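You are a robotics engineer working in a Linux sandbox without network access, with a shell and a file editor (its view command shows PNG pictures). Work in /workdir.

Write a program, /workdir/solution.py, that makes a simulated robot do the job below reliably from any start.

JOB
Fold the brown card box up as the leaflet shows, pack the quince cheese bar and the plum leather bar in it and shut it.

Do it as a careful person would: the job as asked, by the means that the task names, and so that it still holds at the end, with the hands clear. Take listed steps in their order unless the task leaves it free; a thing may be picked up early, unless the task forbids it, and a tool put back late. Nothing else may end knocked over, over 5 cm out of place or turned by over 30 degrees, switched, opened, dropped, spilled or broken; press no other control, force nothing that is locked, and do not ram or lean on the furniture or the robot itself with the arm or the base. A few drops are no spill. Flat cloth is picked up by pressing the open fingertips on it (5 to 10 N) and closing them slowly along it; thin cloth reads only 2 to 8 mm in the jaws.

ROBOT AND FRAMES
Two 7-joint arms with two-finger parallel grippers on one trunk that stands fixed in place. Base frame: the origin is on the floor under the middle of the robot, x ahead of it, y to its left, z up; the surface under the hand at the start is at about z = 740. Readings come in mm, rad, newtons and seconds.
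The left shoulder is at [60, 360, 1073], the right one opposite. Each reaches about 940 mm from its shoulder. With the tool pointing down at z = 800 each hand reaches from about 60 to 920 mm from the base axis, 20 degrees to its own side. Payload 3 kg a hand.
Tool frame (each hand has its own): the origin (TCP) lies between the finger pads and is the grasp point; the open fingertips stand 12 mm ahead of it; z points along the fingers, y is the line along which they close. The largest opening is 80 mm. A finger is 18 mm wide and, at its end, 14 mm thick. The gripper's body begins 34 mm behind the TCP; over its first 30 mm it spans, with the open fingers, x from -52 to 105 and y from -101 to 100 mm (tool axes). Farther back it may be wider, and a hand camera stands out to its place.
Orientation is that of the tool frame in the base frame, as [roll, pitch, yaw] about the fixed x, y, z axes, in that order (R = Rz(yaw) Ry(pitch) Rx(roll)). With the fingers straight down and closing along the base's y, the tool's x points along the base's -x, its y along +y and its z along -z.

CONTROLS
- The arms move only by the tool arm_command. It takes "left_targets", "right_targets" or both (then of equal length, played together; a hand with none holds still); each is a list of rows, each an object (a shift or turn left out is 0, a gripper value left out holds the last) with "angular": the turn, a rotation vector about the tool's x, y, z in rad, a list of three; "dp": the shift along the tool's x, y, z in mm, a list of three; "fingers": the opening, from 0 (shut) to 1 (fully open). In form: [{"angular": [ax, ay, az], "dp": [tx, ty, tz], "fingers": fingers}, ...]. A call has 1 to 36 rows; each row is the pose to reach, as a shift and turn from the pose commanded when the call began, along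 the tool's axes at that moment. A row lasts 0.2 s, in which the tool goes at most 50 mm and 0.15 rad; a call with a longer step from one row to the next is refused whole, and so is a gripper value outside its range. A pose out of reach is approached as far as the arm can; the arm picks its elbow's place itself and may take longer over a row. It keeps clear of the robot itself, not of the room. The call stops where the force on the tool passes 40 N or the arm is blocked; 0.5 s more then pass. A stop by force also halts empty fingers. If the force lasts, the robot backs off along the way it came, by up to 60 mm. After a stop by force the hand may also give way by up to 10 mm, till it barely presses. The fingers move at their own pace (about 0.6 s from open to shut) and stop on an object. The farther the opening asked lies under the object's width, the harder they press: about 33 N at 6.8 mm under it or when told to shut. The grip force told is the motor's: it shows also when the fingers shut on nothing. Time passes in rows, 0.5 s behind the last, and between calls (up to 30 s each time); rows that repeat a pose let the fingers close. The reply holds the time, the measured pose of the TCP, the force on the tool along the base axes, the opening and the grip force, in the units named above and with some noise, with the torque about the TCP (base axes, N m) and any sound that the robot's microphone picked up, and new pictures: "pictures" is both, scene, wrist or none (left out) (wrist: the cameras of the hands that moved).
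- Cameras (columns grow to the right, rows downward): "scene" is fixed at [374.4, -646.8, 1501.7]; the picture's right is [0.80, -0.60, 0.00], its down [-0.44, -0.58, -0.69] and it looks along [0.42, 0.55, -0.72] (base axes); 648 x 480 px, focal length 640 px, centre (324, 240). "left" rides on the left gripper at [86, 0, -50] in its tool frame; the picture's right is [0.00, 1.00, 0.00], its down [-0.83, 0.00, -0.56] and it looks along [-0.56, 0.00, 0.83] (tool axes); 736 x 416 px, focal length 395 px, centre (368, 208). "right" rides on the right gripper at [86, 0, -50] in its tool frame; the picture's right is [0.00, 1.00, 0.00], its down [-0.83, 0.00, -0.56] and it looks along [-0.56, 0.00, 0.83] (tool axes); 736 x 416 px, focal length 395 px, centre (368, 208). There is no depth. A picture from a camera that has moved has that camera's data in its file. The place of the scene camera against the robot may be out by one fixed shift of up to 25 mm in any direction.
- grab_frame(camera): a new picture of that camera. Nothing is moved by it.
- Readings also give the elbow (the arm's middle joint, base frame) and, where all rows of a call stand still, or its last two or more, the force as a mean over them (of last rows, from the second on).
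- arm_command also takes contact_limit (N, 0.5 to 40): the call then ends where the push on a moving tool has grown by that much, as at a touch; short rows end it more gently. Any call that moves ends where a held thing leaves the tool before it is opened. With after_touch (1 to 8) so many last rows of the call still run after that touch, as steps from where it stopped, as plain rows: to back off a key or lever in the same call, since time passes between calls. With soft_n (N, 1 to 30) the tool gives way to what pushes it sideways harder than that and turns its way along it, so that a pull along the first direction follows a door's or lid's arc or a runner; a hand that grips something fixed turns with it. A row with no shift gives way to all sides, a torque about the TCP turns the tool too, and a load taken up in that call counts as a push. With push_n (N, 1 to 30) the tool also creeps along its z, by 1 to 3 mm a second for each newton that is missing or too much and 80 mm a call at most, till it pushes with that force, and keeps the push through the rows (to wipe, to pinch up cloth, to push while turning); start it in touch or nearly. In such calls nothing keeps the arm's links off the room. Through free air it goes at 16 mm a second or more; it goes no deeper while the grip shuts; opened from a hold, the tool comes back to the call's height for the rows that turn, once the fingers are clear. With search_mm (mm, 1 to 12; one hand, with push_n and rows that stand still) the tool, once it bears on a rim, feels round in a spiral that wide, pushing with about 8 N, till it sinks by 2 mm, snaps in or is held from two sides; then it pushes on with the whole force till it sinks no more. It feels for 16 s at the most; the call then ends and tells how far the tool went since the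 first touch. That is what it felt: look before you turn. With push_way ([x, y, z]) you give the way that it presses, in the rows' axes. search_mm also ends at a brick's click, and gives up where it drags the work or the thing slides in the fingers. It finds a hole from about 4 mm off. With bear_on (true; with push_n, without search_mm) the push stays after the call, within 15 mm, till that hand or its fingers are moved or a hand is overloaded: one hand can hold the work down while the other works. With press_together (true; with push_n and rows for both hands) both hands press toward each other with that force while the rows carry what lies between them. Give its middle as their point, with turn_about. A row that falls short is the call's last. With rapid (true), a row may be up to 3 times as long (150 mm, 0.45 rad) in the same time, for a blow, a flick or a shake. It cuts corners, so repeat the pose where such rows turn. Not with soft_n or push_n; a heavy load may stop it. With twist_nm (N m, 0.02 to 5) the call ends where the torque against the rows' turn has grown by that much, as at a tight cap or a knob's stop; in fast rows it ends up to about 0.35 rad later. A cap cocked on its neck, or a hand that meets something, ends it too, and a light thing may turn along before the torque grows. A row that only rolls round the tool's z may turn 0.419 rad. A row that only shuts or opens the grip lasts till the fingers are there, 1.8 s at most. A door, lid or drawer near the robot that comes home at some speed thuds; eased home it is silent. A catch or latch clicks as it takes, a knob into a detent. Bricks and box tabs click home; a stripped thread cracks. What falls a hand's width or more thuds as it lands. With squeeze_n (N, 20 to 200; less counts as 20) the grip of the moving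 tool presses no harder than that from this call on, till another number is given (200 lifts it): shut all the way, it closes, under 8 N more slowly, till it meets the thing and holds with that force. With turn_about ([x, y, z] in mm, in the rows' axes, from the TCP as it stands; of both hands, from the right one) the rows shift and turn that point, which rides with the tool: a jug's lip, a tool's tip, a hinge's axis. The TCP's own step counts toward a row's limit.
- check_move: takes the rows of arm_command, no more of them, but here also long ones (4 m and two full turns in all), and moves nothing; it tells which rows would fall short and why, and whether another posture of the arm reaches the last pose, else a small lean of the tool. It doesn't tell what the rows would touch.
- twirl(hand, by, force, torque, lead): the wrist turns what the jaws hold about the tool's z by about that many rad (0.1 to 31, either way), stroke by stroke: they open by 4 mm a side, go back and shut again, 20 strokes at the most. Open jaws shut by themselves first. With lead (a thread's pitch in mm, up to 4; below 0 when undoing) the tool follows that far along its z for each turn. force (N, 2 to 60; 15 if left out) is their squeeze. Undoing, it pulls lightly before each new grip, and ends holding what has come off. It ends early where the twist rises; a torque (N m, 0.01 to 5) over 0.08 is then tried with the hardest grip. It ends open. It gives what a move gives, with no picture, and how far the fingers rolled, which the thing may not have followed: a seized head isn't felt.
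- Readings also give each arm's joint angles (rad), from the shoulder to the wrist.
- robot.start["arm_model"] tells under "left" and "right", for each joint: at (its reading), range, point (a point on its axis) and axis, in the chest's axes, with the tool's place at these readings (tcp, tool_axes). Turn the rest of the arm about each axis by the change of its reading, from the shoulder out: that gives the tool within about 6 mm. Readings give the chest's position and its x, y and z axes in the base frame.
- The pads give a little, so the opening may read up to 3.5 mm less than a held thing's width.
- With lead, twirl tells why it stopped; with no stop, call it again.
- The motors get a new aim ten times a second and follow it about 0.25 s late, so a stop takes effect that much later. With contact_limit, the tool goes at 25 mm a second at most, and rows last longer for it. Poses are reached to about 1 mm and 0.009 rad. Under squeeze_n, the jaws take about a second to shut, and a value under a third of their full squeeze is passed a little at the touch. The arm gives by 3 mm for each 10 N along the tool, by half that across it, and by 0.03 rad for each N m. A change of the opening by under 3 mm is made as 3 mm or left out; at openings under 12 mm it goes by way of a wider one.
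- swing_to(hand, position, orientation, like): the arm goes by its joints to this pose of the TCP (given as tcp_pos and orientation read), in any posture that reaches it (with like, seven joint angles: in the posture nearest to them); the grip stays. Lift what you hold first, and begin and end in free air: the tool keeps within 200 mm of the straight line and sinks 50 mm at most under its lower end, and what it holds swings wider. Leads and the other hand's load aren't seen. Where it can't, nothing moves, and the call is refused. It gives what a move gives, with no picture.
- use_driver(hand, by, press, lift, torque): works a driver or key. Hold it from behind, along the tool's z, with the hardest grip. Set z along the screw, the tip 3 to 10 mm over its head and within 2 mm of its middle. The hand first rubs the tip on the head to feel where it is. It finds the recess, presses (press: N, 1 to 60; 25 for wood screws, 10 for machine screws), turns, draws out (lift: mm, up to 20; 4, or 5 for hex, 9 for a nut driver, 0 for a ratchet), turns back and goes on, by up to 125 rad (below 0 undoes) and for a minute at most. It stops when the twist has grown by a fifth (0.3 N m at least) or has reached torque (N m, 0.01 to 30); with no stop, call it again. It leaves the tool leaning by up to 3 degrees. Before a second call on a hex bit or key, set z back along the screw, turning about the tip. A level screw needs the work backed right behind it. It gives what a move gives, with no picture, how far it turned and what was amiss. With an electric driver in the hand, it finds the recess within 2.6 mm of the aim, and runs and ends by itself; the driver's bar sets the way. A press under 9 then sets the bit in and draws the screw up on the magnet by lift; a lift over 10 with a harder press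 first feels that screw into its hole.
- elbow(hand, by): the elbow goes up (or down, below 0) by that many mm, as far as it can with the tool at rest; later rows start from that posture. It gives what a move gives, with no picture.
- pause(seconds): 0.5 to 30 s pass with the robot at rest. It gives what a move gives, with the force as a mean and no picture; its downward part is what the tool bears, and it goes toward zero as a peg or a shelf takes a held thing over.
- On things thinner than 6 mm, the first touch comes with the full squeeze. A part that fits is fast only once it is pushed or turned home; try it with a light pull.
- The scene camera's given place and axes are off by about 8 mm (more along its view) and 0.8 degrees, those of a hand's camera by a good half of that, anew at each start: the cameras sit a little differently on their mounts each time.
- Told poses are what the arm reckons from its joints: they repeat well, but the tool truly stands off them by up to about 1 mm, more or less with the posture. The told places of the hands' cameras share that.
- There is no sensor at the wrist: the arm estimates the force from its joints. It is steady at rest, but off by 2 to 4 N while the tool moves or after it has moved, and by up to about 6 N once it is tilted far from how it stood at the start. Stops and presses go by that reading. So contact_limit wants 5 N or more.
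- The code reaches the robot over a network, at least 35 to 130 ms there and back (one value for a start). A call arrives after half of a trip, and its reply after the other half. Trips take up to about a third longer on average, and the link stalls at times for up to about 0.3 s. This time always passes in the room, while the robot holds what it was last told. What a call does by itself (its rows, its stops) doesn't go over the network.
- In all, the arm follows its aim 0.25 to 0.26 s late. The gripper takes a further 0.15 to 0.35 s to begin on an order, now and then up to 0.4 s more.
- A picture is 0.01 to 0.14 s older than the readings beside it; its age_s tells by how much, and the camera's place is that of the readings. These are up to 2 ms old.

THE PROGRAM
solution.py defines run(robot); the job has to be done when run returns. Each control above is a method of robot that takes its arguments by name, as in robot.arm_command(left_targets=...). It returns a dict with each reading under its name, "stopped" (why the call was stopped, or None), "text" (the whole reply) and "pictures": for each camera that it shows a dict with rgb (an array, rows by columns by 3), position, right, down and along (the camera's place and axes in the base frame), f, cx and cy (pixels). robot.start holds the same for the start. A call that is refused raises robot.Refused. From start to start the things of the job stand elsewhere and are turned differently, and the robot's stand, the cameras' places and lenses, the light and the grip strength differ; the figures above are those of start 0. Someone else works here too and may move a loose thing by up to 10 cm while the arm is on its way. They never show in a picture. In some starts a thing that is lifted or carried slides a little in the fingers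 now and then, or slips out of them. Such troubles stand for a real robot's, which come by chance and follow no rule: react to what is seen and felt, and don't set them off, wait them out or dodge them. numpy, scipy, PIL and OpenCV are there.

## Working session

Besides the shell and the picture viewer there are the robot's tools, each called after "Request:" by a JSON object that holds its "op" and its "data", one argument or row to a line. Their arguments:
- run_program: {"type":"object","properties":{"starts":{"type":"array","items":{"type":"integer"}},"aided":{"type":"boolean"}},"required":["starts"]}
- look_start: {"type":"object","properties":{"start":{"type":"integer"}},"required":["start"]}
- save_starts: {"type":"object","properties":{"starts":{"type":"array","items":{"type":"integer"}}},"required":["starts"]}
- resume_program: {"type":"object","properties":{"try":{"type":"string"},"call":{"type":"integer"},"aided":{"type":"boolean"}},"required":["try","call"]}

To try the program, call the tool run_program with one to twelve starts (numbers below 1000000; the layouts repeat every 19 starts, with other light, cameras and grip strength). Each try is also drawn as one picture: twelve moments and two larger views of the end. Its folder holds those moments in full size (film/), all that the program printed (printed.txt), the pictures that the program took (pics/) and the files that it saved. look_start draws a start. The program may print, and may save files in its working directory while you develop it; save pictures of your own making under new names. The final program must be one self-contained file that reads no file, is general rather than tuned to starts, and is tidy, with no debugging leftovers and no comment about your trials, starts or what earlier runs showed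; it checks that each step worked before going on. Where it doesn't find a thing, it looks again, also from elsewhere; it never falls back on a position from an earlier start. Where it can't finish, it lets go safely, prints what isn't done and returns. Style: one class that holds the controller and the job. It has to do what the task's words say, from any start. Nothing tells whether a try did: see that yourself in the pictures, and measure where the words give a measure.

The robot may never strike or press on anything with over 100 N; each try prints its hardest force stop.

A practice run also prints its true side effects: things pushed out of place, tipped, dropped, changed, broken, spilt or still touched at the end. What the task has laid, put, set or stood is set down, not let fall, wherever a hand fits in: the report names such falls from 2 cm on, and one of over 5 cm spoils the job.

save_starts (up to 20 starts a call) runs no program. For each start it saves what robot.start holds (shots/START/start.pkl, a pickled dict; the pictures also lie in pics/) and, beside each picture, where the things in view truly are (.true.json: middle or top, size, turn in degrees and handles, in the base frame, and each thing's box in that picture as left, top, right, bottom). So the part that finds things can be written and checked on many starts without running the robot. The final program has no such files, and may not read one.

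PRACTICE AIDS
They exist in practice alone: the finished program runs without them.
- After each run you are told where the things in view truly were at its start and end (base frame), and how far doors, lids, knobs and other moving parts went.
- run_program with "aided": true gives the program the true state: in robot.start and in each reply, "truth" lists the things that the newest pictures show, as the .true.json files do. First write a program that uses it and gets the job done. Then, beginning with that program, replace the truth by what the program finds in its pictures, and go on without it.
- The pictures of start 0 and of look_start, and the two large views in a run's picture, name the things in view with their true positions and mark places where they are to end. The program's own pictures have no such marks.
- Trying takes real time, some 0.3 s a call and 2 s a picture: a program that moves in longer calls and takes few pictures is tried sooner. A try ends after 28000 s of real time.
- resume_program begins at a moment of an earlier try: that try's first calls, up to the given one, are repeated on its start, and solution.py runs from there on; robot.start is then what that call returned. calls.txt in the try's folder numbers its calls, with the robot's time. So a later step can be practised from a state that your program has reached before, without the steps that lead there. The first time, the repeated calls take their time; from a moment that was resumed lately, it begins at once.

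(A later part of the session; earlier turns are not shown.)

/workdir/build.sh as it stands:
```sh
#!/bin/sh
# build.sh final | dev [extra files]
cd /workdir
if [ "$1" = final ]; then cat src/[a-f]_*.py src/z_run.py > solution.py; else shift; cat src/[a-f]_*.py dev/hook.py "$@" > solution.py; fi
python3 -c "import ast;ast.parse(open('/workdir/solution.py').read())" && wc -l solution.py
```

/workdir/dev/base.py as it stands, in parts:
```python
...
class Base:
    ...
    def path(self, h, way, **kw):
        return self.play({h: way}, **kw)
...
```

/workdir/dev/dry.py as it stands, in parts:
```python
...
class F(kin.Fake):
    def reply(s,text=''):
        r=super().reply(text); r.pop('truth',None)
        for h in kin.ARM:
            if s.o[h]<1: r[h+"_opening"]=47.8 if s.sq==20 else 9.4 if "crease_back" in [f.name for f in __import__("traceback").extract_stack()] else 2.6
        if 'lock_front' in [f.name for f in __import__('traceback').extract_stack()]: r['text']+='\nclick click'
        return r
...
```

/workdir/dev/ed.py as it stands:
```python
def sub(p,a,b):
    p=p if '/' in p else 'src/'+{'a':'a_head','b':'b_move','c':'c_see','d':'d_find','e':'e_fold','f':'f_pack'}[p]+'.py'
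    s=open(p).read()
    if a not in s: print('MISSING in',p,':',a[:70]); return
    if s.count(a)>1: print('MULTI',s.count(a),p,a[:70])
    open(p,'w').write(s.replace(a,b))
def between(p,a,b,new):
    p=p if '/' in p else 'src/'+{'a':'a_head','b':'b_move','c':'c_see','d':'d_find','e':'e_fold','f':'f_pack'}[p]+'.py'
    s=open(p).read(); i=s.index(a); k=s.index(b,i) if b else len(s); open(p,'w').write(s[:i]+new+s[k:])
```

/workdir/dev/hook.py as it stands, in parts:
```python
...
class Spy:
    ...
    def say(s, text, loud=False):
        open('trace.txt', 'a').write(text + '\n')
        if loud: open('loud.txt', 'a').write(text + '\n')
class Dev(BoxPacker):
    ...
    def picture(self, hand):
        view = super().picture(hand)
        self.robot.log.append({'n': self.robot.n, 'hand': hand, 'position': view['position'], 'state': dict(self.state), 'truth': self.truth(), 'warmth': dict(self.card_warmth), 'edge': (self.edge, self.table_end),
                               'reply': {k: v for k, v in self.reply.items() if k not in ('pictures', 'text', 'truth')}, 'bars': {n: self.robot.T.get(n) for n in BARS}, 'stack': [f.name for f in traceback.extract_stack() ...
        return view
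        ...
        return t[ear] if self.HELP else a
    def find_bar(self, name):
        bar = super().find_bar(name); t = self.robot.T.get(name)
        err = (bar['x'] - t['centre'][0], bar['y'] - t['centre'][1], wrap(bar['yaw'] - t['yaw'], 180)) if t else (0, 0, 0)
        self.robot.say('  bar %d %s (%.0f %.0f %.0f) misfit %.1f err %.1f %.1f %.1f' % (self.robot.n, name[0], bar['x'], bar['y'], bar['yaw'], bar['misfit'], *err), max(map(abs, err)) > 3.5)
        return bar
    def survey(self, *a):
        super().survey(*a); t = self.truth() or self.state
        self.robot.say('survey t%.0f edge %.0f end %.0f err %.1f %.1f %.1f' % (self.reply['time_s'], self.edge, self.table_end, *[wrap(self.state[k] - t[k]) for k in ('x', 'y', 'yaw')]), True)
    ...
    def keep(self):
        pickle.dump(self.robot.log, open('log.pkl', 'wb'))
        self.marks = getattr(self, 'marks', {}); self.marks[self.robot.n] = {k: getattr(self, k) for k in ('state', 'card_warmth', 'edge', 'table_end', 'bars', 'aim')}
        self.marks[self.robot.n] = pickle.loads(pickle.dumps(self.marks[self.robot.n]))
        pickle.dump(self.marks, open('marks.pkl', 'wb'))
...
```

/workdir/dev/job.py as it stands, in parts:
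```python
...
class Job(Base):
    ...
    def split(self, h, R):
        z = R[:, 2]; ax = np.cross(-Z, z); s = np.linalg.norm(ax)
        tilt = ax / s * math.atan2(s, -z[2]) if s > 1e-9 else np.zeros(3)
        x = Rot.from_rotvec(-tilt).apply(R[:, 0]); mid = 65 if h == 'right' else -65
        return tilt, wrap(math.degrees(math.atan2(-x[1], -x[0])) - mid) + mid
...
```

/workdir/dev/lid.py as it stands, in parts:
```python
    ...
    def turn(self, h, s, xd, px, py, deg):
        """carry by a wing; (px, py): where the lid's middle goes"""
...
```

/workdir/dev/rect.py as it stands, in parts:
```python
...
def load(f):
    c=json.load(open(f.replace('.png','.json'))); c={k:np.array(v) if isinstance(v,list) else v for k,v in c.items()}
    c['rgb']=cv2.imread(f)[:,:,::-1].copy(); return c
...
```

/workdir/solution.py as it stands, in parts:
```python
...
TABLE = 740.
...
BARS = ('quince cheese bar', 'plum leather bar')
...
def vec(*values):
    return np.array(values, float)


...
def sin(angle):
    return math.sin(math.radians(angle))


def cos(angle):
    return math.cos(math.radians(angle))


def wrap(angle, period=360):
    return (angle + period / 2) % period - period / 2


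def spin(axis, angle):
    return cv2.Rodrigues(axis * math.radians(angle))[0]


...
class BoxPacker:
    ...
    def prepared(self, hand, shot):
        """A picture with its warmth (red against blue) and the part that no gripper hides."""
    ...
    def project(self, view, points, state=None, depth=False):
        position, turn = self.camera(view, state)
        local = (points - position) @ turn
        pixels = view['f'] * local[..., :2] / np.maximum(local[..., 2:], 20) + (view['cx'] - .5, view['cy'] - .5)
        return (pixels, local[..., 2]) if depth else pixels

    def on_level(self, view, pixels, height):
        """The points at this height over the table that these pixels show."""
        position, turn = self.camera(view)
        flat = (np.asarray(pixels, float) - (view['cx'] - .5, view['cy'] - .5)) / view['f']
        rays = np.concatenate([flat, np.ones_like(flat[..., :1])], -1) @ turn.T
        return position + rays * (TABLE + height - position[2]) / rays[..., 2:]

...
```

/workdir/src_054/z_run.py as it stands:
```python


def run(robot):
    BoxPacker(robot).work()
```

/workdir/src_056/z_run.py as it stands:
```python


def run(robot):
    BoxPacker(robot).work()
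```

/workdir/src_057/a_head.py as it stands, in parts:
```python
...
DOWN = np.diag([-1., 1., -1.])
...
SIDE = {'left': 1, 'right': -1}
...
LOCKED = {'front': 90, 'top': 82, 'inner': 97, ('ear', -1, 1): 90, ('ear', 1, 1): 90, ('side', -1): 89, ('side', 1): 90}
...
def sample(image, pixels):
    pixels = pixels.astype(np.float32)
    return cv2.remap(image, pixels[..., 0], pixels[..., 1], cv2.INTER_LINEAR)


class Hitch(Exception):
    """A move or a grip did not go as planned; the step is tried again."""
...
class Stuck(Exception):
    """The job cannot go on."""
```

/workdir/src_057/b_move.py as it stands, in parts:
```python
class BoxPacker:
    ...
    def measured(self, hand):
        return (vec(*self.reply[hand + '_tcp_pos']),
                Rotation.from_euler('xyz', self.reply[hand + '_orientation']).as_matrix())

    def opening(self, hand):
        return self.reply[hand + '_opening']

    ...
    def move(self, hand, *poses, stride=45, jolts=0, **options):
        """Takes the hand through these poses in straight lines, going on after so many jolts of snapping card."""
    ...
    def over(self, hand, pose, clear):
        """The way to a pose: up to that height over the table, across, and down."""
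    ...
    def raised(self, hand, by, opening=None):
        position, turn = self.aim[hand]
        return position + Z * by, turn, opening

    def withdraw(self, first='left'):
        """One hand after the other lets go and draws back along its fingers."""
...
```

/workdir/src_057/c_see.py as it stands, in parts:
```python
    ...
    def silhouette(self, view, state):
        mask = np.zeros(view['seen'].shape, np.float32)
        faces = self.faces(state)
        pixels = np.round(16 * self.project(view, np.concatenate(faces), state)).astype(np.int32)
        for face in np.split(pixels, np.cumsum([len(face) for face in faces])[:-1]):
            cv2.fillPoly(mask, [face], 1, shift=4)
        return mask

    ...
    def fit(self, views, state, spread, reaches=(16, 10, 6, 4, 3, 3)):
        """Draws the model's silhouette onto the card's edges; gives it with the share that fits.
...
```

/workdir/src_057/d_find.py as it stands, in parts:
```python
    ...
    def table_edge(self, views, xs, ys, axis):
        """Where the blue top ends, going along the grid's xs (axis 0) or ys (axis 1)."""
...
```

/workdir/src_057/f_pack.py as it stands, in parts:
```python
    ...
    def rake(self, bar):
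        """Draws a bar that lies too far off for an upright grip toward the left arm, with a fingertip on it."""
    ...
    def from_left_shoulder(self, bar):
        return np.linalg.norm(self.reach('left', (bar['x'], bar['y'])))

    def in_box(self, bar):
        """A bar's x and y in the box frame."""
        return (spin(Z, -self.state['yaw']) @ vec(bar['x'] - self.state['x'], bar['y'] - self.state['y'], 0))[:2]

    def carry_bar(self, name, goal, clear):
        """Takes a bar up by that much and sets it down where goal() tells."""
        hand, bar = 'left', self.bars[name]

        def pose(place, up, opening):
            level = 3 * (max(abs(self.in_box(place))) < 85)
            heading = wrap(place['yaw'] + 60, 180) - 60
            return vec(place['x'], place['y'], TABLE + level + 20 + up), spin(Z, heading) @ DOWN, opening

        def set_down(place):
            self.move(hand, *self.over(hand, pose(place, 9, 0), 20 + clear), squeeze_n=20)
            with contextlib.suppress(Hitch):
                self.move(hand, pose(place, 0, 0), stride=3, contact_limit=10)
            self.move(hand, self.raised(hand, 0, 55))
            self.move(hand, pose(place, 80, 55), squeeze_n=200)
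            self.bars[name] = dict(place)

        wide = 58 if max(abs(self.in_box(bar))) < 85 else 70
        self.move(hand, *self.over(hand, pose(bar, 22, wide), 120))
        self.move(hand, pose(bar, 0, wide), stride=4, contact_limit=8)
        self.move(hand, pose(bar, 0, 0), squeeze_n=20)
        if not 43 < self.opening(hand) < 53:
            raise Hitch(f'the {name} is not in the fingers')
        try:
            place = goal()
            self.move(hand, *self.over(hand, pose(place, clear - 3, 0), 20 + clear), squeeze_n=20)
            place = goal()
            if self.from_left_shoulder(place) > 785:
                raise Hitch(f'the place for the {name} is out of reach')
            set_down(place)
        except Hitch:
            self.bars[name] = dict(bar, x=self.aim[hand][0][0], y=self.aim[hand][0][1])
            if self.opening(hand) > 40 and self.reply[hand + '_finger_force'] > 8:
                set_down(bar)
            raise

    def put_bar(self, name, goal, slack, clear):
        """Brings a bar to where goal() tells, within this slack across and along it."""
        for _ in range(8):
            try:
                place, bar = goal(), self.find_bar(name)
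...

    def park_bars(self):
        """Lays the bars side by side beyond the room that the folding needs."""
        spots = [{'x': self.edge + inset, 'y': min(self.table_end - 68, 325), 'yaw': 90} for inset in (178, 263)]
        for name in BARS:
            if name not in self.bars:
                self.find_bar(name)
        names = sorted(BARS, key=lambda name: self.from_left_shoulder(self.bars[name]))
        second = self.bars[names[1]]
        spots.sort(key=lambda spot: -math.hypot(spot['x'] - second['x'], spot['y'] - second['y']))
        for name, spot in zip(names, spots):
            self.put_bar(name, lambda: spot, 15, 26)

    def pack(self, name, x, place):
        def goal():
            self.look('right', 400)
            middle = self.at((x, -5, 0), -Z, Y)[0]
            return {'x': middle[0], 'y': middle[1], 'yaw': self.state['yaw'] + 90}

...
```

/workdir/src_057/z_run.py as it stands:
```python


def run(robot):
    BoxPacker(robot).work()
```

```bash
cd /workdir; python3 - <<'EOF'
exec(open('dev/ed.py').read())
between('d','    def spot_bar(self, view, name):','    def find_bar','''    def bar_colour(self, view, name):
        """1 where the view shows that bar's wrapper."""
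        red, green, blue = np.moveaxis(view['rgb'], 2, 0)
        if name == BARS[0]:
            colour = (view['warmth'] > self.card_warmth[view['hand']] + .055) & (green > .68 * red)
        else:
            colour = (red + blue) / 2 - green > .05 * (red + green + blue + 25)
        colour = cv2.morphologyEx((colour & (view['seen'] > 0)).astype(np.uint8), cv2.MORPH_OPEN, np.ones((3, 3)))
        return cv2.morphologyEx(colour, cv2.MORPH_CLOSE, np.ones((7, 7)))

    def spot_bar(self, view, name):
        """Fits a bar's outline to the patch of its colour, flat or with one end propped up; misfit is in pixels."""
        ways = vec(*[(cos(a), sin(a)) for a in range(0, 360, 5)])
        corners = vec(*[(x, y, z) for x in (-54, 54) for y in (-23, 23) for z in (-8.5, 8.5)])

        def fitted(hull, *guess):
            def misses(bar):
                body = corners @ (spin(Z, bar[2]) @ spin(Y, sum(bar[3:]))).T
                pixels = self.project(view, body + vec(bar[0], bar[1], TABLE + 2.5 - body[:, 2].min()))
                return (pixels @ ways.T).max(0) - (hull @ ways.T).max(0) - .5

            result = least_squares(misses, guess, loss='soft_l1')
            return dict(zip(('x', 'y', 'yaw', 'tilt'), (*result.x, 0)), misfit=result.fun.std())

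        found = []
        for outline in cv2.findContours(self.bar_colour(view, name), cv2.RETR_EXTERNAL, cv2.CHAIN_APPROX_NONE)[0]:
            hull = cv2.convexHull(outline)[:, 0]
            (x, y), size, yaw = cv2.minAreaRect(self.on_level(view, hull, 12)[:, :2].astype(np.float32))
            if 1500 < size[0] * size[1] < 14000 and self.edge < x < self.edge + 520 and y < self.table_end:
                flat = fitted(hull, x, y, yaw + 90 * (size[1] > size[0]))
                found.append(flat)
                if flat['misfit'] > 1.5:
                    propped = [fitted(hull, flat['x'], flat['y'], flat['yaw'], tilt) for tilt in (-30, 30)]
                    self.dbg = flat, propped
                    found += [bar for bar in propped if abs(bar['tilt']) > 8 and bar['misfit'] < flat['misfit'] / 2]
        return min(found, key=lambda bar: bar['misfit'], default=None)

''')
EOF
./build.sh dev; cat > dev/bt.py <<'EOF'
import sys,glob,json,pickle,numpy as np,cv2
G={}; exec(compile(open('/workdir/solution.py').read(),'solution.py','exec'),G); globals().update({k:v for k,v in G.items() if not k.startswith('__')})
def shot(f):
    j=json.load(open(f)); s={k:(np.array(v) if isinstance(v,list) else v) for k,v in j.items()}
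    s['rgb']=cv2.imread(f[:-5]+'.png')[...,::-1]; return s
def fmt(b): return '(%.0f %.0f %.0f t%.0f m%.1f)'%(b['x'],b['y'],wrap(b['yaw'],180),b['tilt'],b['misfit'])
def job(e):
    j=BoxPacker.__new__(BoxPacker); j.reply=e['reply']; j.state=e['state']; j.card_warmth=e['warmth']; j.edge,j.table_end=e['edge']; return j
if __name__=='__main__':
  for d in sorted(sum([glob.glob('/workdir/runs/%s_start*'%r) for r in sys.argv[1:]],[])):
    try: log=pickle.load(open(d+'/log.pkl','rb'))
    except Exception: continue
    fs=sorted(f for f in glob.glob(d+'/pics/*.json') if '/000_' not in f and 'true' not in f)
    if len(fs)!=len(log): print('skip',d,len(fs),len(log)); continue
    for f,e in zip(fs,log):
        if 'find_bar' not in e['stack']: continue
        j=job(e); v=j.prepared(e['hand'],shot(f))
        for n in BARS:
            t=e['bars'][n]; j.dbg=None; b=j.spot_bar(v,n)
            if b and t and j.dbg and np.linalg.norm(j.project(v,np.array(t['centre']))-(368,208))<150:
                print(d[-13:],f[-13:-5],n[0],t['centre'],fmt(j.dbg[0]),fmt(min(j.dbg[1],key=lambda b:b['misfit'])),'TILT' if b['tilt'] else '')
EOF
python3 dev/bt.py 056 054 051 048 2>&1 | tail -60
cat > /tmp/b2.py <<'EOF'
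import sys; sys.path.insert(0,'/workdir/dev')
from bt import *
far={'left_opening':80,'right_opening':80,'right_tcp_pos':[600,-500,1000],'right_orientation':[3.14,0,0]}
j=job({'reply':far,'state':{},'warmth':{'left':.11},'edge':(522,420)})
d='/workdir/runs/057_start2102/pics/'
im=cv2.imread(d+'393_left.png')[...,::-1].astype(float); p=im[250:300,150:220].mean((0,1)); j.card_warmth['left']=(p[0]-p[2])/(p.sum()+25); print(j.card_warmth)
for n in (393,395,401,407,412,417,422,428):
    j.dbg=None; b=j.spot_bar(j.prepared('left',shot(d+'%d_left.json'%n)),BARS[0]); print(n,fmt(b),j.dbg and fmt(j.dbg[0]))
EOF
python3 /tmp/b2.py
```

```text
1235 solution.py
/048_start296 388_left q [582.0, 79.0, 753.0] (582 81 -86 t0 m2.7) (581 81 -84 t-7 m2.8) 
/048_start316 411_left q [579.0, 73.0, 753.0] (584 72 89 t0 m1.9) (583 73 88 t2 m1.8) 
/048_start316 429_left q [579.0, 73.0, 753.0] (581 74 89 t0 m1.5) (580 74 -89 t-7 m1.4) 
/048_start338 358_left q [579.0, 75.0, 753.0] (581 75 88 t0 m2.9) (577 75 -88 t-7 m2.6) 
/048_start338 371_left q [581.0, 75.0, 753.0] (582 76 88 t0 m1.8) (580 77 86 t5 m1.9) 
/048_start338 388_left q [581.0, 75.0, 753.0] (581 77 87 t0 m2.3) (581 78 88 t6 m2.4) 
/048_start358 413_left q [579.0, 75.0, 753.0] (581 75 88 t0 m1.7) (580 75 90 t-7 m1.6) 
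/048_start378 019_left p [783.0, 111.0, 750.0] (782 113 41 t0 m2.6) (782 113 41 t0 m2.6) 
/048_start378 361_left q [629.0, 81.0, 753.0] (629 81 89 t0 m2.2) (627 81 -88 t-5 m2.5) 
/048_start378 378_left q [629.0, 81.0, 753.0] (627 82 -90 t0 m2.4) (626 82 -88 t-9 m2.4) 
051_start1027 371_left q [584.0, 79.0, 753.0] (587 76 87 t0 m2.4) (587 77 87 t2 m2.4) 
051_start1027 388_left q [585.0, 79.0, 753.0] (585 79 89 t0 m2.6) (584 78 -88 t-7 m2.9) 
051_start1048 373_left q [586.0, 76.0, 753.0] (587 75 88 t0 m2.0) (586 76 88 t3 m2.1) 
051_start1069 442_left q [579.0, 76.0, 753.0] (580 75 87 t0 m2.0) (580 74 88 t-5 m2.0) 
051_start1089 357_left q [582.0, 75.0, 753.0] (583 74 88 t0 m2.7) (580 74 -88 t-7 m2.7) 
051_start1089 369_left q [582.0, 77.0, 753.0] (583 76 89 t0 m1.8) (581 76 -88 t-7 m1.8) 
051_start1089 387_left q [582.0, 77.0, 753.0] (583 76 88 t0 m4.8) (582 76 -90 t-7 m4.8) 
051_start1115 365_left q [631.0, 78.0, 753.0] (631 76 89 t0 m2.2) (630 76 -88 t-5 m2.5) 
051_start1115 382_left q [631.0, 78.0, 753.0] (632 75 89 t0 m3.0) (632 77 88 t3 m3.0) 
051_start1135 020_left p [890.0, 91.0, 750.0] (890 90 -19 t0 m2.8) (886 93 -20 t-4 m2.3) 
051_start1135 395_left q [584.0, 75.0, 753.0] (584 76 89 t0 m1.8) (583 75 -89 t-9 m1.9) 
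051_start1152 385_left q [576.0, 74.0, 753.0] (576 73 90 t0 m1.6) (576 74 89 t5 m1.3) 
051_start1176 019_left p [783.0, 110.0, 750.0] (782 111 41 t0 m2.3) (782 111 42 t0 m2.3) 
051_start1180 374_left q [582.0, 80.0, 753.0] (583 79 89 t0 m1.6) (582 79 -89 t-7 m1.7) 
051_start1201 372_left q [583.0, 80.0, 753.0] (587 79 87 t0 m2.1) (586 79 88 t-2 m2.1) 
/051_start406 401_left q [574.0, 78.0, 753.0] (575 77 88 t0 m3.2) (574 79 88 t4 m3.4) 
054_start1338 378_left q [580.0, 79.0, 753.0] (584 78 88 t0 m2.2) (584 78 88 t1 m2.1) 
054_start1358 389_left q [583.0, 74.0, 753.0] (585 72 88 t0 m1.9) (583 73 -89 t-5 m2.2) 
054_start1358 408_left q [584.0, 74.0, 753.0] (585 74 88 t0 m2.0) (585 74 -89 t-8 m2.3) 
054_start1378 020_left p [870.0, 74.0, 750.0] (869 71 -72 t0 m2.5) (869 71 -71 t-1 m2.5) 
054_start1378 439_left q [581.0, 77.0, 753.0] (582 76 88 t0 m1.7) (581 76 89 t-7 m1.7) 
054_start1398 020_left p [819.0, 15.0, 750.0] (820 14 47 t0 m5.0) (809 19 37 t10 m3.7) 
054_start1398 398_left q [578.0, 78.0, 753.0] (578 79 88 t0 m1.6) (577 79 -89 t-9 m1.6) 
054_start1421 376_left q [581.0, 79.0, 753.0] (581 80 87 t0 m2.1) (580 81 86 t5 m2.2) 
054_start1421 395_left q [581.0, 79.0, 753.0] (578 81 -87 t0 m4.4) (577 82 -87 t-13 m4.2) 
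054_start1462 365_left q [585.0, 80.0, 753.0] (587 79 88 t0 m2.3) (585 79 -89 t-5 m2.5) 
054_start1462 383_left q [585.0, 80.0, 753.0] (586 81 88 t0 m2.8) (585 82 89 t6 m3.0) 
054_start1480 019_left p [783.0, 110.0, 750.0] (783 113 41 t0 m3.2) (783 113 41 t0 m3.2) 
054_start1480 377_left q [628.0, 78.0, 753.0] (630 77 89 t0 m2.1) (629 79 89 t3 m1.9) 
054_start1482 379_left q [581.0, 82.0, 753.0] (583 81 -89 t0 m2.2) (581 81 -88 t-3 m2.2) 
056_start1611 380_left q [582.0, 80.0, 753.0] (583 80 88 t0 m1.8) (581 80 -89 t-5 m2.0) 
056_start1611 409_left q [582.0, 80.0, 753.0] (584 79 88 t0 m2.3) (584 79 89 t-3 m2.3) 
056_start1650 357_left q [582.0, 78.0, 753.0] (583 77 88 t0 m2.3) (581 77 -89 t-4 m2.5) 
056_start1650 376_left q [582.0, 78.0, 753.0] (582 79 88 t0 m2.2) (581 78 -89 t-8 m2.5) 
056_start1673 395_left q [581.0, 76.0, 753.0] (584 75 87 t0 m2.2) (583 75 88 t-3 m2.3) 
056_start1712 395_left q [579.0, 77.0, 753.0] (578 78 88 t0 m2.9) (577 77 -89 t-8 m3.1) 
056_start1792 390_left q [582.0, 78.0, 753.0] (587 76 88 t0 m2.4) (586 77 87 t1 m2.4) 
056_start1792 409_left q [582.0, 78.0, 753.0] (582 80 89 t0 m1.7) (581 79 -90 t-9 m1.5) 
056_start1831 396_left q [578.0, 80.0, 753.0] (578 80 87 t0 m2.8) (576 81 -89 t-5 m3.0) 
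056_start1831 409_left q [577.0, 81.0, 753.0] (577 81 -90 t0 m3.2) (574 81 -86 t-6 m3.1) 
056_start1831 423_left q [577.0, 81.0, 753.0] (577 81 90 t0 m2.5) (574 81 -87 t-6 m2.5) 
056_start1831 441_left q [577.0, 81.0, 753.0] (577 81 89 t0 m2.9) (576 82 89 t5 m3.2) 
056_start1874 383_left q [579.0, 76.0, 753.0] (580 76 89 t0 m1.5) (579 75 -89 t-7 m1.3) 
056_start1914 020_left p [890.0, 90.0, 750.0] (889 91 -19 t0 m3.1) (885 94 -20 t-5 m2.4) 
056_start1914 417_left q [581.0, 77.0, 753.0] (583 76 86 t0 m2.2) (583 76 87 t-4 m2.3) 
056_start1948 020_left p [870.0, 74.0, 750.0] (865 70 -64 t0 m3.2) (854 71 -54 t-9 m3.7) 
056_start1985 383_left q [581.0, 79.0, 753.0] (582 79 90 t0 m1.8) (581 80 -89 t-3 m1.9) 
056_start1985 402_left q [581.0, 79.0, 753.0] (582 80 90 t0 m2.6) (581 80 -89 t-6 m2.9) 
056_start2022 371_left q [585.0, 78.0, 753.0] (585 77 -90 t0 m1.8) (584 78 89 t4 m2.1) 
056_start2022 390_left q [585.0, 78.0, 753.0] (584 77 -89 t0 m4.2) (583 77 -88 t-9 m4.2) 
{'left': np.float64(0.11628129265822934)}
393 (584 137 85 t-29 m1.7) (595 142 73 t0 m8.4)
395 (584 135 84 t-28 m1.9) (600 136 64 t0 m6.5)
401 (578 134 83 t-22 m2.1) (585 134 75 t0 m5.7)
407 (576 132 83 t-21 m1.9) (584 132 74 t0 m5.6)
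412 (576 130 83 t-20 m1.8) (585 129 74 t0 m5.5)
417 (576 129 83 t-20 m2.0) (584 129 76 t0 m5.5)
422 (577 129 83 t-20 m1.9) (585 129 75 t0 m5.4)
428 (582 123 85 t0 m2.1) (582 123 85 t0 m2.1)
```

```bash
cd /workdir; python3 dev/bt.py 056 054 051 048 045 2>&1 | grep -c TILT; python3 - <<'EOF'
exec(open('dev/ed.py').read())
sub('d',"                    self.dbg = flat, propped\n","")
sub('d',"bar['misfit'] < flat['misfit'] / 2]","bar['misfit'] < .6 * flat['misfit']]")
sub('d',"""    def find_bar(self, name):
""","""    def bar_end(self, hand, name):
        \"\"\"How far from the fingers the bar in them ends on the camera's side; about 60 if it is held by its middle.\"\"\"
        view, (position, turn) = self.picture(hand), self.measured(hand)
        grid = np.stack(np.meshgrid(np.arange(20, 80), np.arange(-24, 25), [0], indexing='ij'), -1)[:, :, 0]
        colour = sample(self.bar_colour(view, name), self.project(view, position + grid @ turn.T))
        return 20 + (colour.mean(1) > .08).sum()

    def find_bar(self, name):
""")
between('f',"    def carry_bar(self, name, goal, clear):","    def park_bars",'''    def carry_bar(self, name, goal, clear):
        """Takes a bar up by that much and sets it down where goal() tells. A tilted bar needs more height."""
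        hand, bar = 'left', self.bars[name]
        rise = 60 * abs(sin(bar['tilt']))
        clear += rise

        def pose(place, up, opening):
            level = 3 * (max(abs(self.in_box(place))) < 85)
            heading = wrap(place['yaw'] + 60, 180) - 60
            return vec(place['x'], place['y'], TABLE + level + 20 + up), spin(Z, heading) @ DOWN, opening

        def check_hold():
            if not 43 < self.opening(hand) < 53:
                raise Hitch(f'the {name} is not in the fingers')
            if not rise and not 44 < self.bar_end(hand, name) < 75:
                raise Hitch(f'the {name} is not held by its middle')

        def set_down(place):
            self.move(hand, *self.over(hand, pose(place, 9 + rise, 0), 20 + clear), squeeze_n=20)
            with contextlib.suppress(Hitch):
                self.move(hand, pose(place, 0, 0), stride=3, contact_limit=10)
            self.move(hand, self.raised(hand, 0, 55))
            self.move(hand, pose(place, 80, 55), squeeze_n=200)
            self.bars[name] = dict(place)

        wide = 58 if max(abs(self.in_box(bar))) < 85 and not rise else 70
        self.move(hand, *self.over(hand, pose(bar, 60 if rise or bar['misfit'] > 2.5 else 22, wide), 120))
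        self.move(hand, pose(bar, rise, wide), stride=4, contact_limit=8)
        self.move(hand, pose(bar, rise, 0), squeeze_n=20)
        check_hold()
        try:
            place = goal()
            self.move(hand, *self.over(hand, pose(place, clear - 3, 0), 20 + clear), squeeze_n=20)
            check_hold()
            place = goal()
            if self.from_left_shoulder(place) > 785:
                raise Hitch(f'the place for the {name} is out of reach')
            set_down(place)
        except Hitch:
            self.bars[name] = dict(bar, x=self.aim[hand][0][0], y=self.aim[hand][0][1])
            if self.opening(hand) > 40 and self.reply[hand + '_finger_force'] > 8:
                set_down(bar)
            raise

    def put_bar(self, name, goal, slack, clear):
        """Brings a bar to where goal() tells, within this slack across and along it."""
        for tries in range(10, -1, -1):
            try:
                place, bar = goal(), self.find_bar(name)
                off = spin(Z, -place['yaw']) @ vec(bar['x'] - place['x'], bar['y'] - place['y'], 0)
                if (abs(off[1]) < slack and abs(off[0]) < 1.6 * slack and bar['misfit'] < 4 and not bar['tilt']
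                        and abs(wrap(bar['yaw'] - place['yaw'], 180)) < slack):
                    return
                if not tries:
                    break
                if self.from_left_shoulder(bar) > 790:
                    self.rake(bar)
                else:
                    self.carry_bar(name, goal, clear)
            except Hitch as trouble:
                print(f'Moving the {name}:', trouble)
                self.withdraw()
        raise Stuck(f'the {name} is not in its place')

''')
sub('dev/hook.py',"    def survey(self, *a):","""    def bar_end(self, hand, name):
        end = super().bar_end(hand, name); t = self.robot.T.get(name); p, R = self.measured(hand)
        self.robot.say('  end %d %s %d true offset %s' % (self.robot.n, name[0], end, t and np.round((t['centre'] - p) @ R).tolist()), abs(end - 62) > 5)
        return end
    def survey(self, *a):""")
sub('dev/hook.py',"misfit %.1f err %.1f %.1f %.1f' % (self.robot.n, name[0], bar['x'], bar['y'], bar['yaw'], bar['misfit'], *err)","tilt %.0f misfit %.1f err %.1f %.1f %.1f' % (self.robot.n, name[0], bar['x'], bar['y'], bar['yaw'], bar['tilt'], bar['misfit'], *err)")
EOF
./build.sh dev
cat > /tmp/cal.py <<'EOF'
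import sys; sys.path.insert(0,'/workdir/dev')
from bt import *
d='/workdir/runs/057_start2102/pics/'
far={'left_opening':80,'right_opening':80}
for h in SIDE: far.update({h+'_tcp_pos':[600,900*SIDE[h],1400],h+'_orientation':[3.14,0,0]})
j=job({'reply':far,'state':{'x':701,'y':-136,'yaw':-3},'warmth':{'left':.11,'right':.11},'edge':(522,420)})
views=[j.prepared(n.split('_')[1],shot(d+n+'.json')) for n in ('004_right','006_right','009_right','012_left','015_left')]
spread = {'x': 20, 'y': 20, 'yaw': 5}
spread |= {(hand, k): error for hand in SIDE for k, error in enumerate((4, 4, 4, .5, .5, .5, .3, .3))}
state = j.fit(views, j.state, spread, (24, 20, 16, 10, 6))[0]
for hand in SIDE:
    j.card_warmth[hand] = float(np.median(np.concatenate([view['warmth'][j.silhouette(view, state) * view['seen'] > 0] for view in views if view['hand'] == hand])))
j.state,sh = j.fit(views, state, spread, (10, 6, 4, 3, 3)); print(sh,j.state['x'],j.state['y'],j.state['yaw'])
edge=j.table_edge(views[1:4], np.arange(700, 400., -1), np.arange(-600, 200., 4), 0)
st={k:float(v) for k,v in j.state.items()}|LOCKED|{'x':616,'y':84,'yaw':0,'back':3.7,'lid':-1,'flap':47,('wing',1):92,('wing',-1):92,('ear',1,-1):83,('ear',-1,-1):83}
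open('/workdir/dev/x4.py','w').write(f'''
def run(robot):
    j = Dev(Spy(robot)); j.state = {st!r}; j.card_warmth = {j.card_warmth!r}; j.edge, j.table_end = {edge}, 420
    j.bars = {{BARS[0]: dict(x=699, y=326, yaw=90), BARS[1]: dict(x=784, y=325, yaw=90)}}
    if j.aim['left'][0][1] < 200: j.bars[BARS[0]] = dict(x=580, y=80, yaw=90)
    try:
        for name, x in zip(BARS, (-35, 35)): j.pack(name, x, (87, 80, 0, 20))
    except (Hitch, Stuck) as e: print(e)
    finally: j.keep()
''')
print(edge,j.card_warmth)
EOF
python3 /tmp/cal.py; ./build.sh dev dev/x4.py
```

```text
1
1255 solution.py
0.9571183533447685 701.1414553635668 -136.20298880086514 -3.1147413488038405
521.0 {'left': 0.11283797025680542, 'right': 0.13761934638023376}
1264 solution.py
```

Request:
{"op": "resume_program", "data": {
  "try": "057_start2102",
  "call": 342,
  "aided": true
}}

```text
start 2102: the program ran to its end; ended at 840 s after 40 calls; force stops 0; side effects: none; picture: runs/059_start2102/film.png
truly, at the start (base frame, mm): brown card box middle [701.0, -136.0, 741.0], turned 177.0 degrees; quince cheese bar middle [732.0, 117.0, 750.0], turned -113.0 degrees; brown card box inside top [701.0, -138.0, 743.0], turned 177.0 degrees; plum leather bar middle [885.0, 94.0, 750.0], turned 111.0 degrees; brown card box right back ear middle [581.0, -240.0, 741.0], turned to 0.0 degrees (shut 90.0, open 0.0); brown card box right lid wing middle [585.0, -350.0, 741.0], turned to 0.0 degrees (shut 90.0, open 0.0); brown card box right side middle [586.0, -130.0, 741.0], turned to 0.0 degrees (shut 90.0, open 0.0); brown card box inner wall middle [709.0, 29.0, 741.0], turned to 0.0 degrees (shut 90.0, open 0.0); brown card box wall top middle [708.0, 2.0, 741.0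], turned to -0.0 degrees (shut 90.0, open 0.0); brown card box right front ear middle [591.0, -18.0, 741.0], turned to -0.0 degrees (shut 90.0, open 0.0); brown card box back wall middle [696.0, -246.0, 741.0], turned to -0.0 degrees (shut 90.0, open 0.0); brown card box front wall middle [707.0, -25.0, 741.0], turned to -0.0 degrees (shut 90.0, open 0.0); brown card box lid middle [691.0, -352.0, 741.0], turned to 0.0 degrees (shut 90.0, open 0.0); brown card box left front ear middle [822.0, -29.0, 741.0], turned to -0.0 degrees (shut 90.0, open 0.0); brown card box lid flap middle [686.0, -453.0, 741.0], turned to 0.0 degrees (shut 90.0, open 0.0)
truly, at the end (base frame, mm): brown card box middle [617.0, 86.0, 741.0], turned 179.0 degrees; quince cheese bar middle [581.0, 77.0, 753.0], turned -91.0 degrees; brown card box inside top [617.0, 85.0, 743.0], turned 179.0 degrees; plum leather bar middle [651.0, 80.0, 753.0], turned 89.0 degrees; brown card box wall top middle [618.0, 170.0, 790.0], turned to 81.0 degrees (shut 90.0, open 0.0); brown card box inner wall middle [618.0, 166.0, 767.0], turned to 98.1 degrees (shut 90.0, open 0.0); brown card box front wall middle [618.0, 173.0, 766.0], turned to 89.5 degrees (shut 90.0, open 0.0); brown card box right side middle [525.0, 87.0, 766.0], turned to 89.2 degrees (shut 90.0, open 0.0); brown card box lid flap middle [613.0, -223.0, 768.0], turned to 47.0 degrees (shut 90.0, open 0.0); brown card box right front ear middle [555.0, 170.0, 766.0], turned to 89.6 degrees (shut 90.0, open 0.0); brown card box left front ear middle [680.0, 169.0, 765.0], turned to 89.6 degrees (shut 90.0, open 0.0); brown card box left side middle [708.0, 85.0, 766.0], turned to 90.3 degrees (shut 90.0, open 0.0); brown card box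 right back ear middle [551.0, 1.0, 766.0], turned to 83.4 degrees (shut 90.0, open 0.0); brown card box left back ear middle [680.0, 0.0, 765.0], turned to 83.6 degrees (shut 90.0, open 0.0); brown card box left lid wing middle [701.0, -133.0, 768.0], turned to 92.6 degrees (shut 90.0, open 0.0); brown card box right lid wing middle [528.0, -131.0, 768.0], turned to 92.3 degrees (shut 90.0, open 0.0)
truly, parts that move: brown card box right back ear turns from 90 (shut) to 0 (open) degrees: 0 at the start, 0 to 83.4 on the way, 83.4 at the end; brown card box right lid wing turns from 90 (shut) to 0 (open) degrees: 0 at the start, 0 to 92.3 on the way, 92.3 at the end; brown card box right side turns from 90 (shut) to 0 (open) degrees: 0 at the start, 0 to 89.2 on the way, 89.2 at the end; brown card box inner wall turns from 90 (shut) to 0 (open) degrees: 0 at the start, 0 to 98.1 on the way, 98.1 at the end; brown card box wall top turns from 90 (shut) to 0 (open) degrees: -0 at the start, -0 to 81 on the way, 81 at the end; brown card box right front ear turns from 90 (shut) to 0 (open) degrees: -0 at the start, -0 to 89.6 on the way, 89.6 at the end; brown card box back wall turns from 90 (shut) to 0 (open) degrees: -0 at the start, -0 to 4.1 on the way, 4.1 at the end; brown card box front wall turns from 90 (shut) to 0 (open) degrees: -0 at the start, -0 to 89.5 on the way, 89.5 at the end
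```

```bash
cd /workdir; cut -c1-150 runs/059_start2102/trace.txt; cat runs/059_start2102/printed.txt
```

```text
    c1 t788 l[602, 421, 1000] o79.8 F[0, 0, 1] q-0.3/0.0/0.9 s-=89.2 top=81.0 e--=83.4 inner=98.1 e-+=89.6 front=89.5 back=4.0 s+=90.3 e+-=83.6 e++=89
  look 2 r t788 sh0.95 (94 86 -0.7)  err x-0.6 y-0.3 yaw-0.7
ok c2 t788 box ready for packing | front=90 top=81 inner=98 back=4 flap=47 s-=89 w-=92 e-+=90 e--=83 s+=90 w+=93 e++=90 e+-=84
  look 3 r t788 sh0.94 (94 86 -0.7)  err x-0.7 y-0.1 yaw-0.7
    c4 t792 l[537, 103, 950] o79.8 F[-1, 0, 0] q-0.1/0.0/0.8 s-=89.2 top=81.0 e--=83.4 inner=98.1 e-+=89.6 front=89.5 back=4.0 s+=90.3 e+-=83.6 e++=89
    c6 t793 l[539, 150, 950] o79.8 F[1, 0, 1] q-0.2/0.0/0.8 s-=89.2 top=81.0 e--=83.4 inner=98.1 e-+=89.6 front=89.5 back=4.0 s+=90.3 e+-=83.6 e++=89.
  bar 7 q (585 130 86) tilt -30 misfit 1.1 err 3.1 -1.0 -3.6
    c8 t796 l[586, 130, 823] o69.8 F[0, 0, 1] q-0.0/0.0/0.5 s-=89.2 top=81.0 e--=83.4 inner=98.1 e-+=89.6 front=89.5 back=4.0 s+=90.3 e+-=83.6 e++=89.
    c9 t798 l[586, 130, 793] o69.8 F[0, 0, 1] q-0.0/0.0/0.5 s-=89.2 top=81.0 e--=83.4 inner=98.1 e-+=89.6 front=89.5 back=4.0 s+=90.3 e+-=83.6 e++=89.
    c10 t800 l[586, 130, 793] o48.6 F[0, 0, 1] q-0.0/0.0/0.5 s-=89.2 top=81.0 e--=83.4 inner=98.1 e-+=89.6 front=89.5 back=4.1 s+=90.3 e+-=83.6 e++=89
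  look 11 r t800 sh0.93 (95 86 -0.9)  err x-0.9 y-0.2 yaw0.1
    c12 t802 l[581, 82, 852] o48.4 F[0, 1, -1] q-0.0/0.0/0.6 s-=89.2 top=81.0 e--=83.4 inner=98.1 e-+=89.6 front=89.5 back=4.1 s+=90.3 e+-=83.6 e++=89
  look 13 r t802 sh0.94 (95 86 -0.9)  err x-0.9 y0.0 yaw0.1
    c14 t804 l[582, 82, 803] o48.4 F[0, 0, 0] q-0.0/0.0/0.5 s-=89.2 top=81.0 e--=83.4 inner=98.1 e-+=89.6 front=89.5 back=4.1 s+=90.3 e+-=83.6 e++=89.
    c15 t807 l[581, 83, 764] o47.9 F[1, 2, 2] q0.0/-0.0/0.5 s-=89.2 top=81.0 e--=83.4 inner=98.1 e-+=89.6 front=89.5 back=4.1 s+=90.3 e+-=83.6 e++=89.
    c16 t809 l[581, 82, 763] o54.9 F[1, 1, 1] q0.0/-0.0/0.5 s-=89.2 top=81.0 e--=83.4 inner=98.1 e-+=89.6 front=89.5 back=4.1 s+=90.3 e+-=83.6 e++=89.
    c17 t810 l[581, 82, 842] o54.9 F[0, 0, 0] q-0.0/0.0/0.6 s-=89.2 top=81.0 e--=83.4 inner=98.1 e-+=89.6 front=89.5 back=4.1 s+=90.3 e+-=83.6 e++=89.
  look 18 r t810 sh0.95 (95 86 -0.9)  err x-1.0 y-0.1 yaw0.1
    c19 t813 l[537, 106, 950] o80.0 F[1, -1, 2] q-0.1/0.0/0.8 s-=89.2 top=81.0 e--=83.4 inner=98.1 e-+=89.6 front=89.5 back=4.1 s+=90.3 e+-=83.6 e++=8
  bar 20 q (583 76 88) tilt 0 misfit 1.1 err 2.1 -1.1 -1.1
    c21 t816 l[600, 420, 1000] o80.0 F[1, 0, 1] q-0.4/0.0/0.9 s-=89.2 top=81.0 e--=83.4 inner=98.1 e-+=89.6 front=89.5 back=4.1 s+=90.3 e+-=83.6 e++=8
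  look 22 r t816 sh0.94 (95 86 -0.9)  err x-1.0 y-0.0 yaw0.1
ok c22 t816 box ready for packing | 
  look 23 r t816 sh0.93 (95 86 -0.9)  err x-1.0 y-0.0 yaw0.1
    c24 t820 l[734, 328, 950] o80.0 F[1, 1, 1] q-0.5/0.3/1.0 s-=89.2 top=81.0 e--=83.4 inner=98.1 e-+=89.6 front=89.5 back=4.1 s+=90.3 e+-=83.6 e++=89
  bar 25 p (784 325 90) tilt 0 misfit 0.6 err 0.0 -0.0 -0.5
    c26 t824 l[784, 325, 782] o69.9 F[2, 0, 0] q-0.1/0.1/0.8 s-=89.2 top=81.0 e--=83.4 inner=98.1 e-+=89.6 front=89.5 back=4.1 s+=90.3 e+-=83.6 e++=89
    c27 t826 l[784, 325, 760] o69.9 F[0, 0, 1] q-0.1/0.2/0.8 s-=89.2 top=81.0 e--=83.4 inner=98.1 e-+=89.6 front=89.5 back=4.1 s+=90.3 e+-=83.6 e++=89
    c28 t828 l[784, 326, 760] o47.9 F[1, -1, 1] q-0.1/0.2/0.8 s-=89.2 top=81.0 e--=83.4 inner=98.1 e-+=89.6 front=89.5 back=4.1 s+=90.3 e+-=83.6 e++=8
  end 29 p 52 true offset [-1.0, -0.0, 10.0]
  look 30 r t828 sh0.94 (95 86 -0.9)  err x-0.9 y-0.2 yaw0.1
    c31 t831 l[650, 80, 821] o47.9 F[1, 0, -1] q-0.1/0.1/0.7 s-=89.2 top=81.0 e--=83.4 inner=98.1 e-+=89.6 front=89.5 back=4.1 s+=90.3 e+-=83.6 e++=89
  end 32 p 54 true offset [-0.0, -0.0, 10.0]
  look 33 r t831 sh0.94 (95 86 -0.9)  err x-1.0 y-0.1 yaw0.1
    c34 t833 l[650, 81, 771] o47.9 F[0, 0, 0] q-0.1/0.1/0.6 s-=89.2 top=81.0 e--=83.4 inner=98.1 e-+=89.6 front=89.5 back=4.1 s+=90.3 e+-=83.6 e++=89.
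    c35 t834 l[651, 81, 763] o47.9 F[0, 0, 2] q-0.1/0.1/0.6 s-=89.2 top=81.0 e--=83.4 inner=98.1 e-+=89.6 front=89.5 back=4.1 s+=90.3 e+-=83.6 e++=89.
    c36 t836 l[651, 80, 762] o54.8 F[0, 0, 2] q-0.1/0.1/0.6 s-=89.2 top=81.0 e--=83.4 inner=98.1 e-+=89.6 front=89.5 back=4.1 s+=90.3 e+-=83.6 e++=89.
    c37 t837 l[651, 80, 843] o54.8 F[0, 0, 1] q-0.1/0.1/0.7 s-=89.2 top=81.0 e--=83.4 inner=98.1 e-+=89.6 front=89.5 back=4.1 s+=90.3 e+-=83.6 e++=89.
  look 38 r t837 sh0.95 (95 86 -0.9)  err x-1.0 y-0.0 yaw0.1
    c39 t840 l[605, 102, 950] o79.8 F[0, 0, 2] q-0.3/0.1/0.9 s-=89.2 top=81.0 e--=83.4 inner=98.1 e-+=89.6 front=89.5 back=4.1 s+=90.3 e+-=83.6 e++=89
  bar 40 p (653 79 89) tilt 0 misfit 0.7 err 1.8 -1.1 0.1
```

Request:
{"op": "resume_program", "data": {
  "try": "057_start2102",
  "call": 328,
  "aided": true
}}

```text
start 2102: the program ran to its end; ended at 836 s after 54 calls; force stops 0; side effects: none; picture: runs/060_start2102/film.png
truly, at the start (base frame, mm): brown card box middle [701.0, -136.0, 741.0], turned 177.0 degrees; quince cheese bar middle [732.0, 117.0, 750.0], turned -113.0 degrees; brown card box inside top [701.0, -138.0, 743.0], turned 177.0 degrees; plum leather bar middle [885.0, 94.0, 750.0], turned 111.0 degrees; brown card box right back ear middle [581.0, -240.0, 741.0], turned to 0.0 degrees (shut 90.0, open 0.0); brown card box right lid wing middle [585.0, -350.0, 741.0], turned to 0.0 degrees (shut 90.0, open 0.0); brown card box right side middle [586.0, -130.0, 741.0], turned to 0.0 degrees (shut 90.0, open 0.0); brown card box inner wall middle [709.0, 29.0, 741.0], turned to 0.0 degrees (shut 90.0, open 0.0); brown card box wall top middle [708.0, 2.0, 741.0], turned to -0.0 degrees (shut 90.0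, open 0.0); brown card box right front ear middle [591.0, -18.0, 741.0], turned to -0.0 degrees (shut 90.0, open 0.0); brown card box back wall middle [696.0, -246.0, 741.0], turned to -0.0 degrees (shut 90.0, open 0.0); brown card box front wall middle [707.0, -25.0, 741.0], turned to -0.0 degrees (shut 90.0, open 0.0); brown card box lid middle [691.0, -352.0, 741.0], turned to 0.0 degrees (shut 90.0, open 0.0); brown card box left front ear middle [822.0, -29.0, 741.0], turned to -0.0 degrees (shut 90.0, open 0.0); brown card box lid flap middle [686.0, -453.0, 741.0], turned to 0.0 degrees (shut 90.0, open 0.0)
truly, at the end (base frame, mm): brown card box middle [616.0, 86.0, 741.0], turned 180.0 degrees; quince cheese bar middle [581.0, 75.0, 753.0], turned -91.0 degrees; brown card box inside top [616.0, 85.0, 743.0], turned 180.0 degrees; plum leather bar middle [650.0, 81.0, 753.0], turned 90.0 degrees; brown card box wall top middle [617.0, 170.0, 790.0], turned to 81.0 degrees (shut 90.0, open 0.0); brown card box inner wall middle [617.0, 166.0, 767.0], turned to 98.1 degrees (shut 90.0, open 0.0); brown card box front wall middle [617.0, 173.0, 766.0], turned to 89.5 degrees (shut 90.0, open 0.0); brown card box right side middle [524.0, 87.0, 766.0], turned to 89.2 degrees (shut 90.0, open 0.0); brown card box lid flap middle [614.0, -224.0, 768.0], turned to 47.0 degrees (shut 90.0, open 0.0); brown card box right front ear middle [554.0, 170.0, 766.0], turned to 89.6 degrees (shut 90.0, open 0.0); brown card box left front ear middle [679.0, 169.0, 765.0], turned to 89.6 degrees (shut 90.0, open 0.0); brown card box left side middle [708.0, 86.0, 766.0], turned to 90.3 degrees (shut 90.0, open 0.0); brown card box right back ear middle [551.0, 0.0,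 766.0], turned to 83.4 degrees (shut 90.0, open 0.0); brown card box left back ear middle [680.0, 0.0, 765.0], turned to 83.6 degrees (shut 90.0, open 0.0); brown card box left lid wing middle [701.0, -133.0, 768.0], turned to 92.6 degrees (shut 90.0, open 0.0); brown card box right lid wing middle [528.0, -131.0, 768.0], turned to 92.3 degrees (shut 90.0, open 0.0)
truly, parts that move: brown card box right back ear turns from 90 (shut) to 0 (open) degrees: 0 at the start, -26.3 to 147.2 on the way, 83.4 at the end; brown card box right lid wing turns from 90 (shut) to 0 (open) degrees: 0 at the start, 0 to 155.5 on the way, 92.3 at the end; brown card box right side turns from 90 (shut) to 0 (open) degrees: 0 at the start, 0 to 145.7 on the way, 89.2 at the end; brown card box inner wall turns from 90 (shut) to 0 (open) degrees: 0 at the start, 0 to 111.2 on the way, 98.1 at the end; brown card box wall top turns from 90 (shut) to 0 (open) degrees: -0 at the start, -0.1 to 98 on the way, 81 at the end; brown card box right front ear turns from 90 (shut) to 0 (open) degrees: -0 at the start, -26.3 to 147 on the way, 89.6 at the end; brown card box back wall turns from 90 (shut) to 0 (open) degrees: -0 at the start, -0.2 to 89.4 on the way, 4 at the end; brown card box front wall turns from 90 (shut) to 0 (open) degrees: -0 at the start, -0.9 to 90.7 on the way, 89.5 at the end
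```

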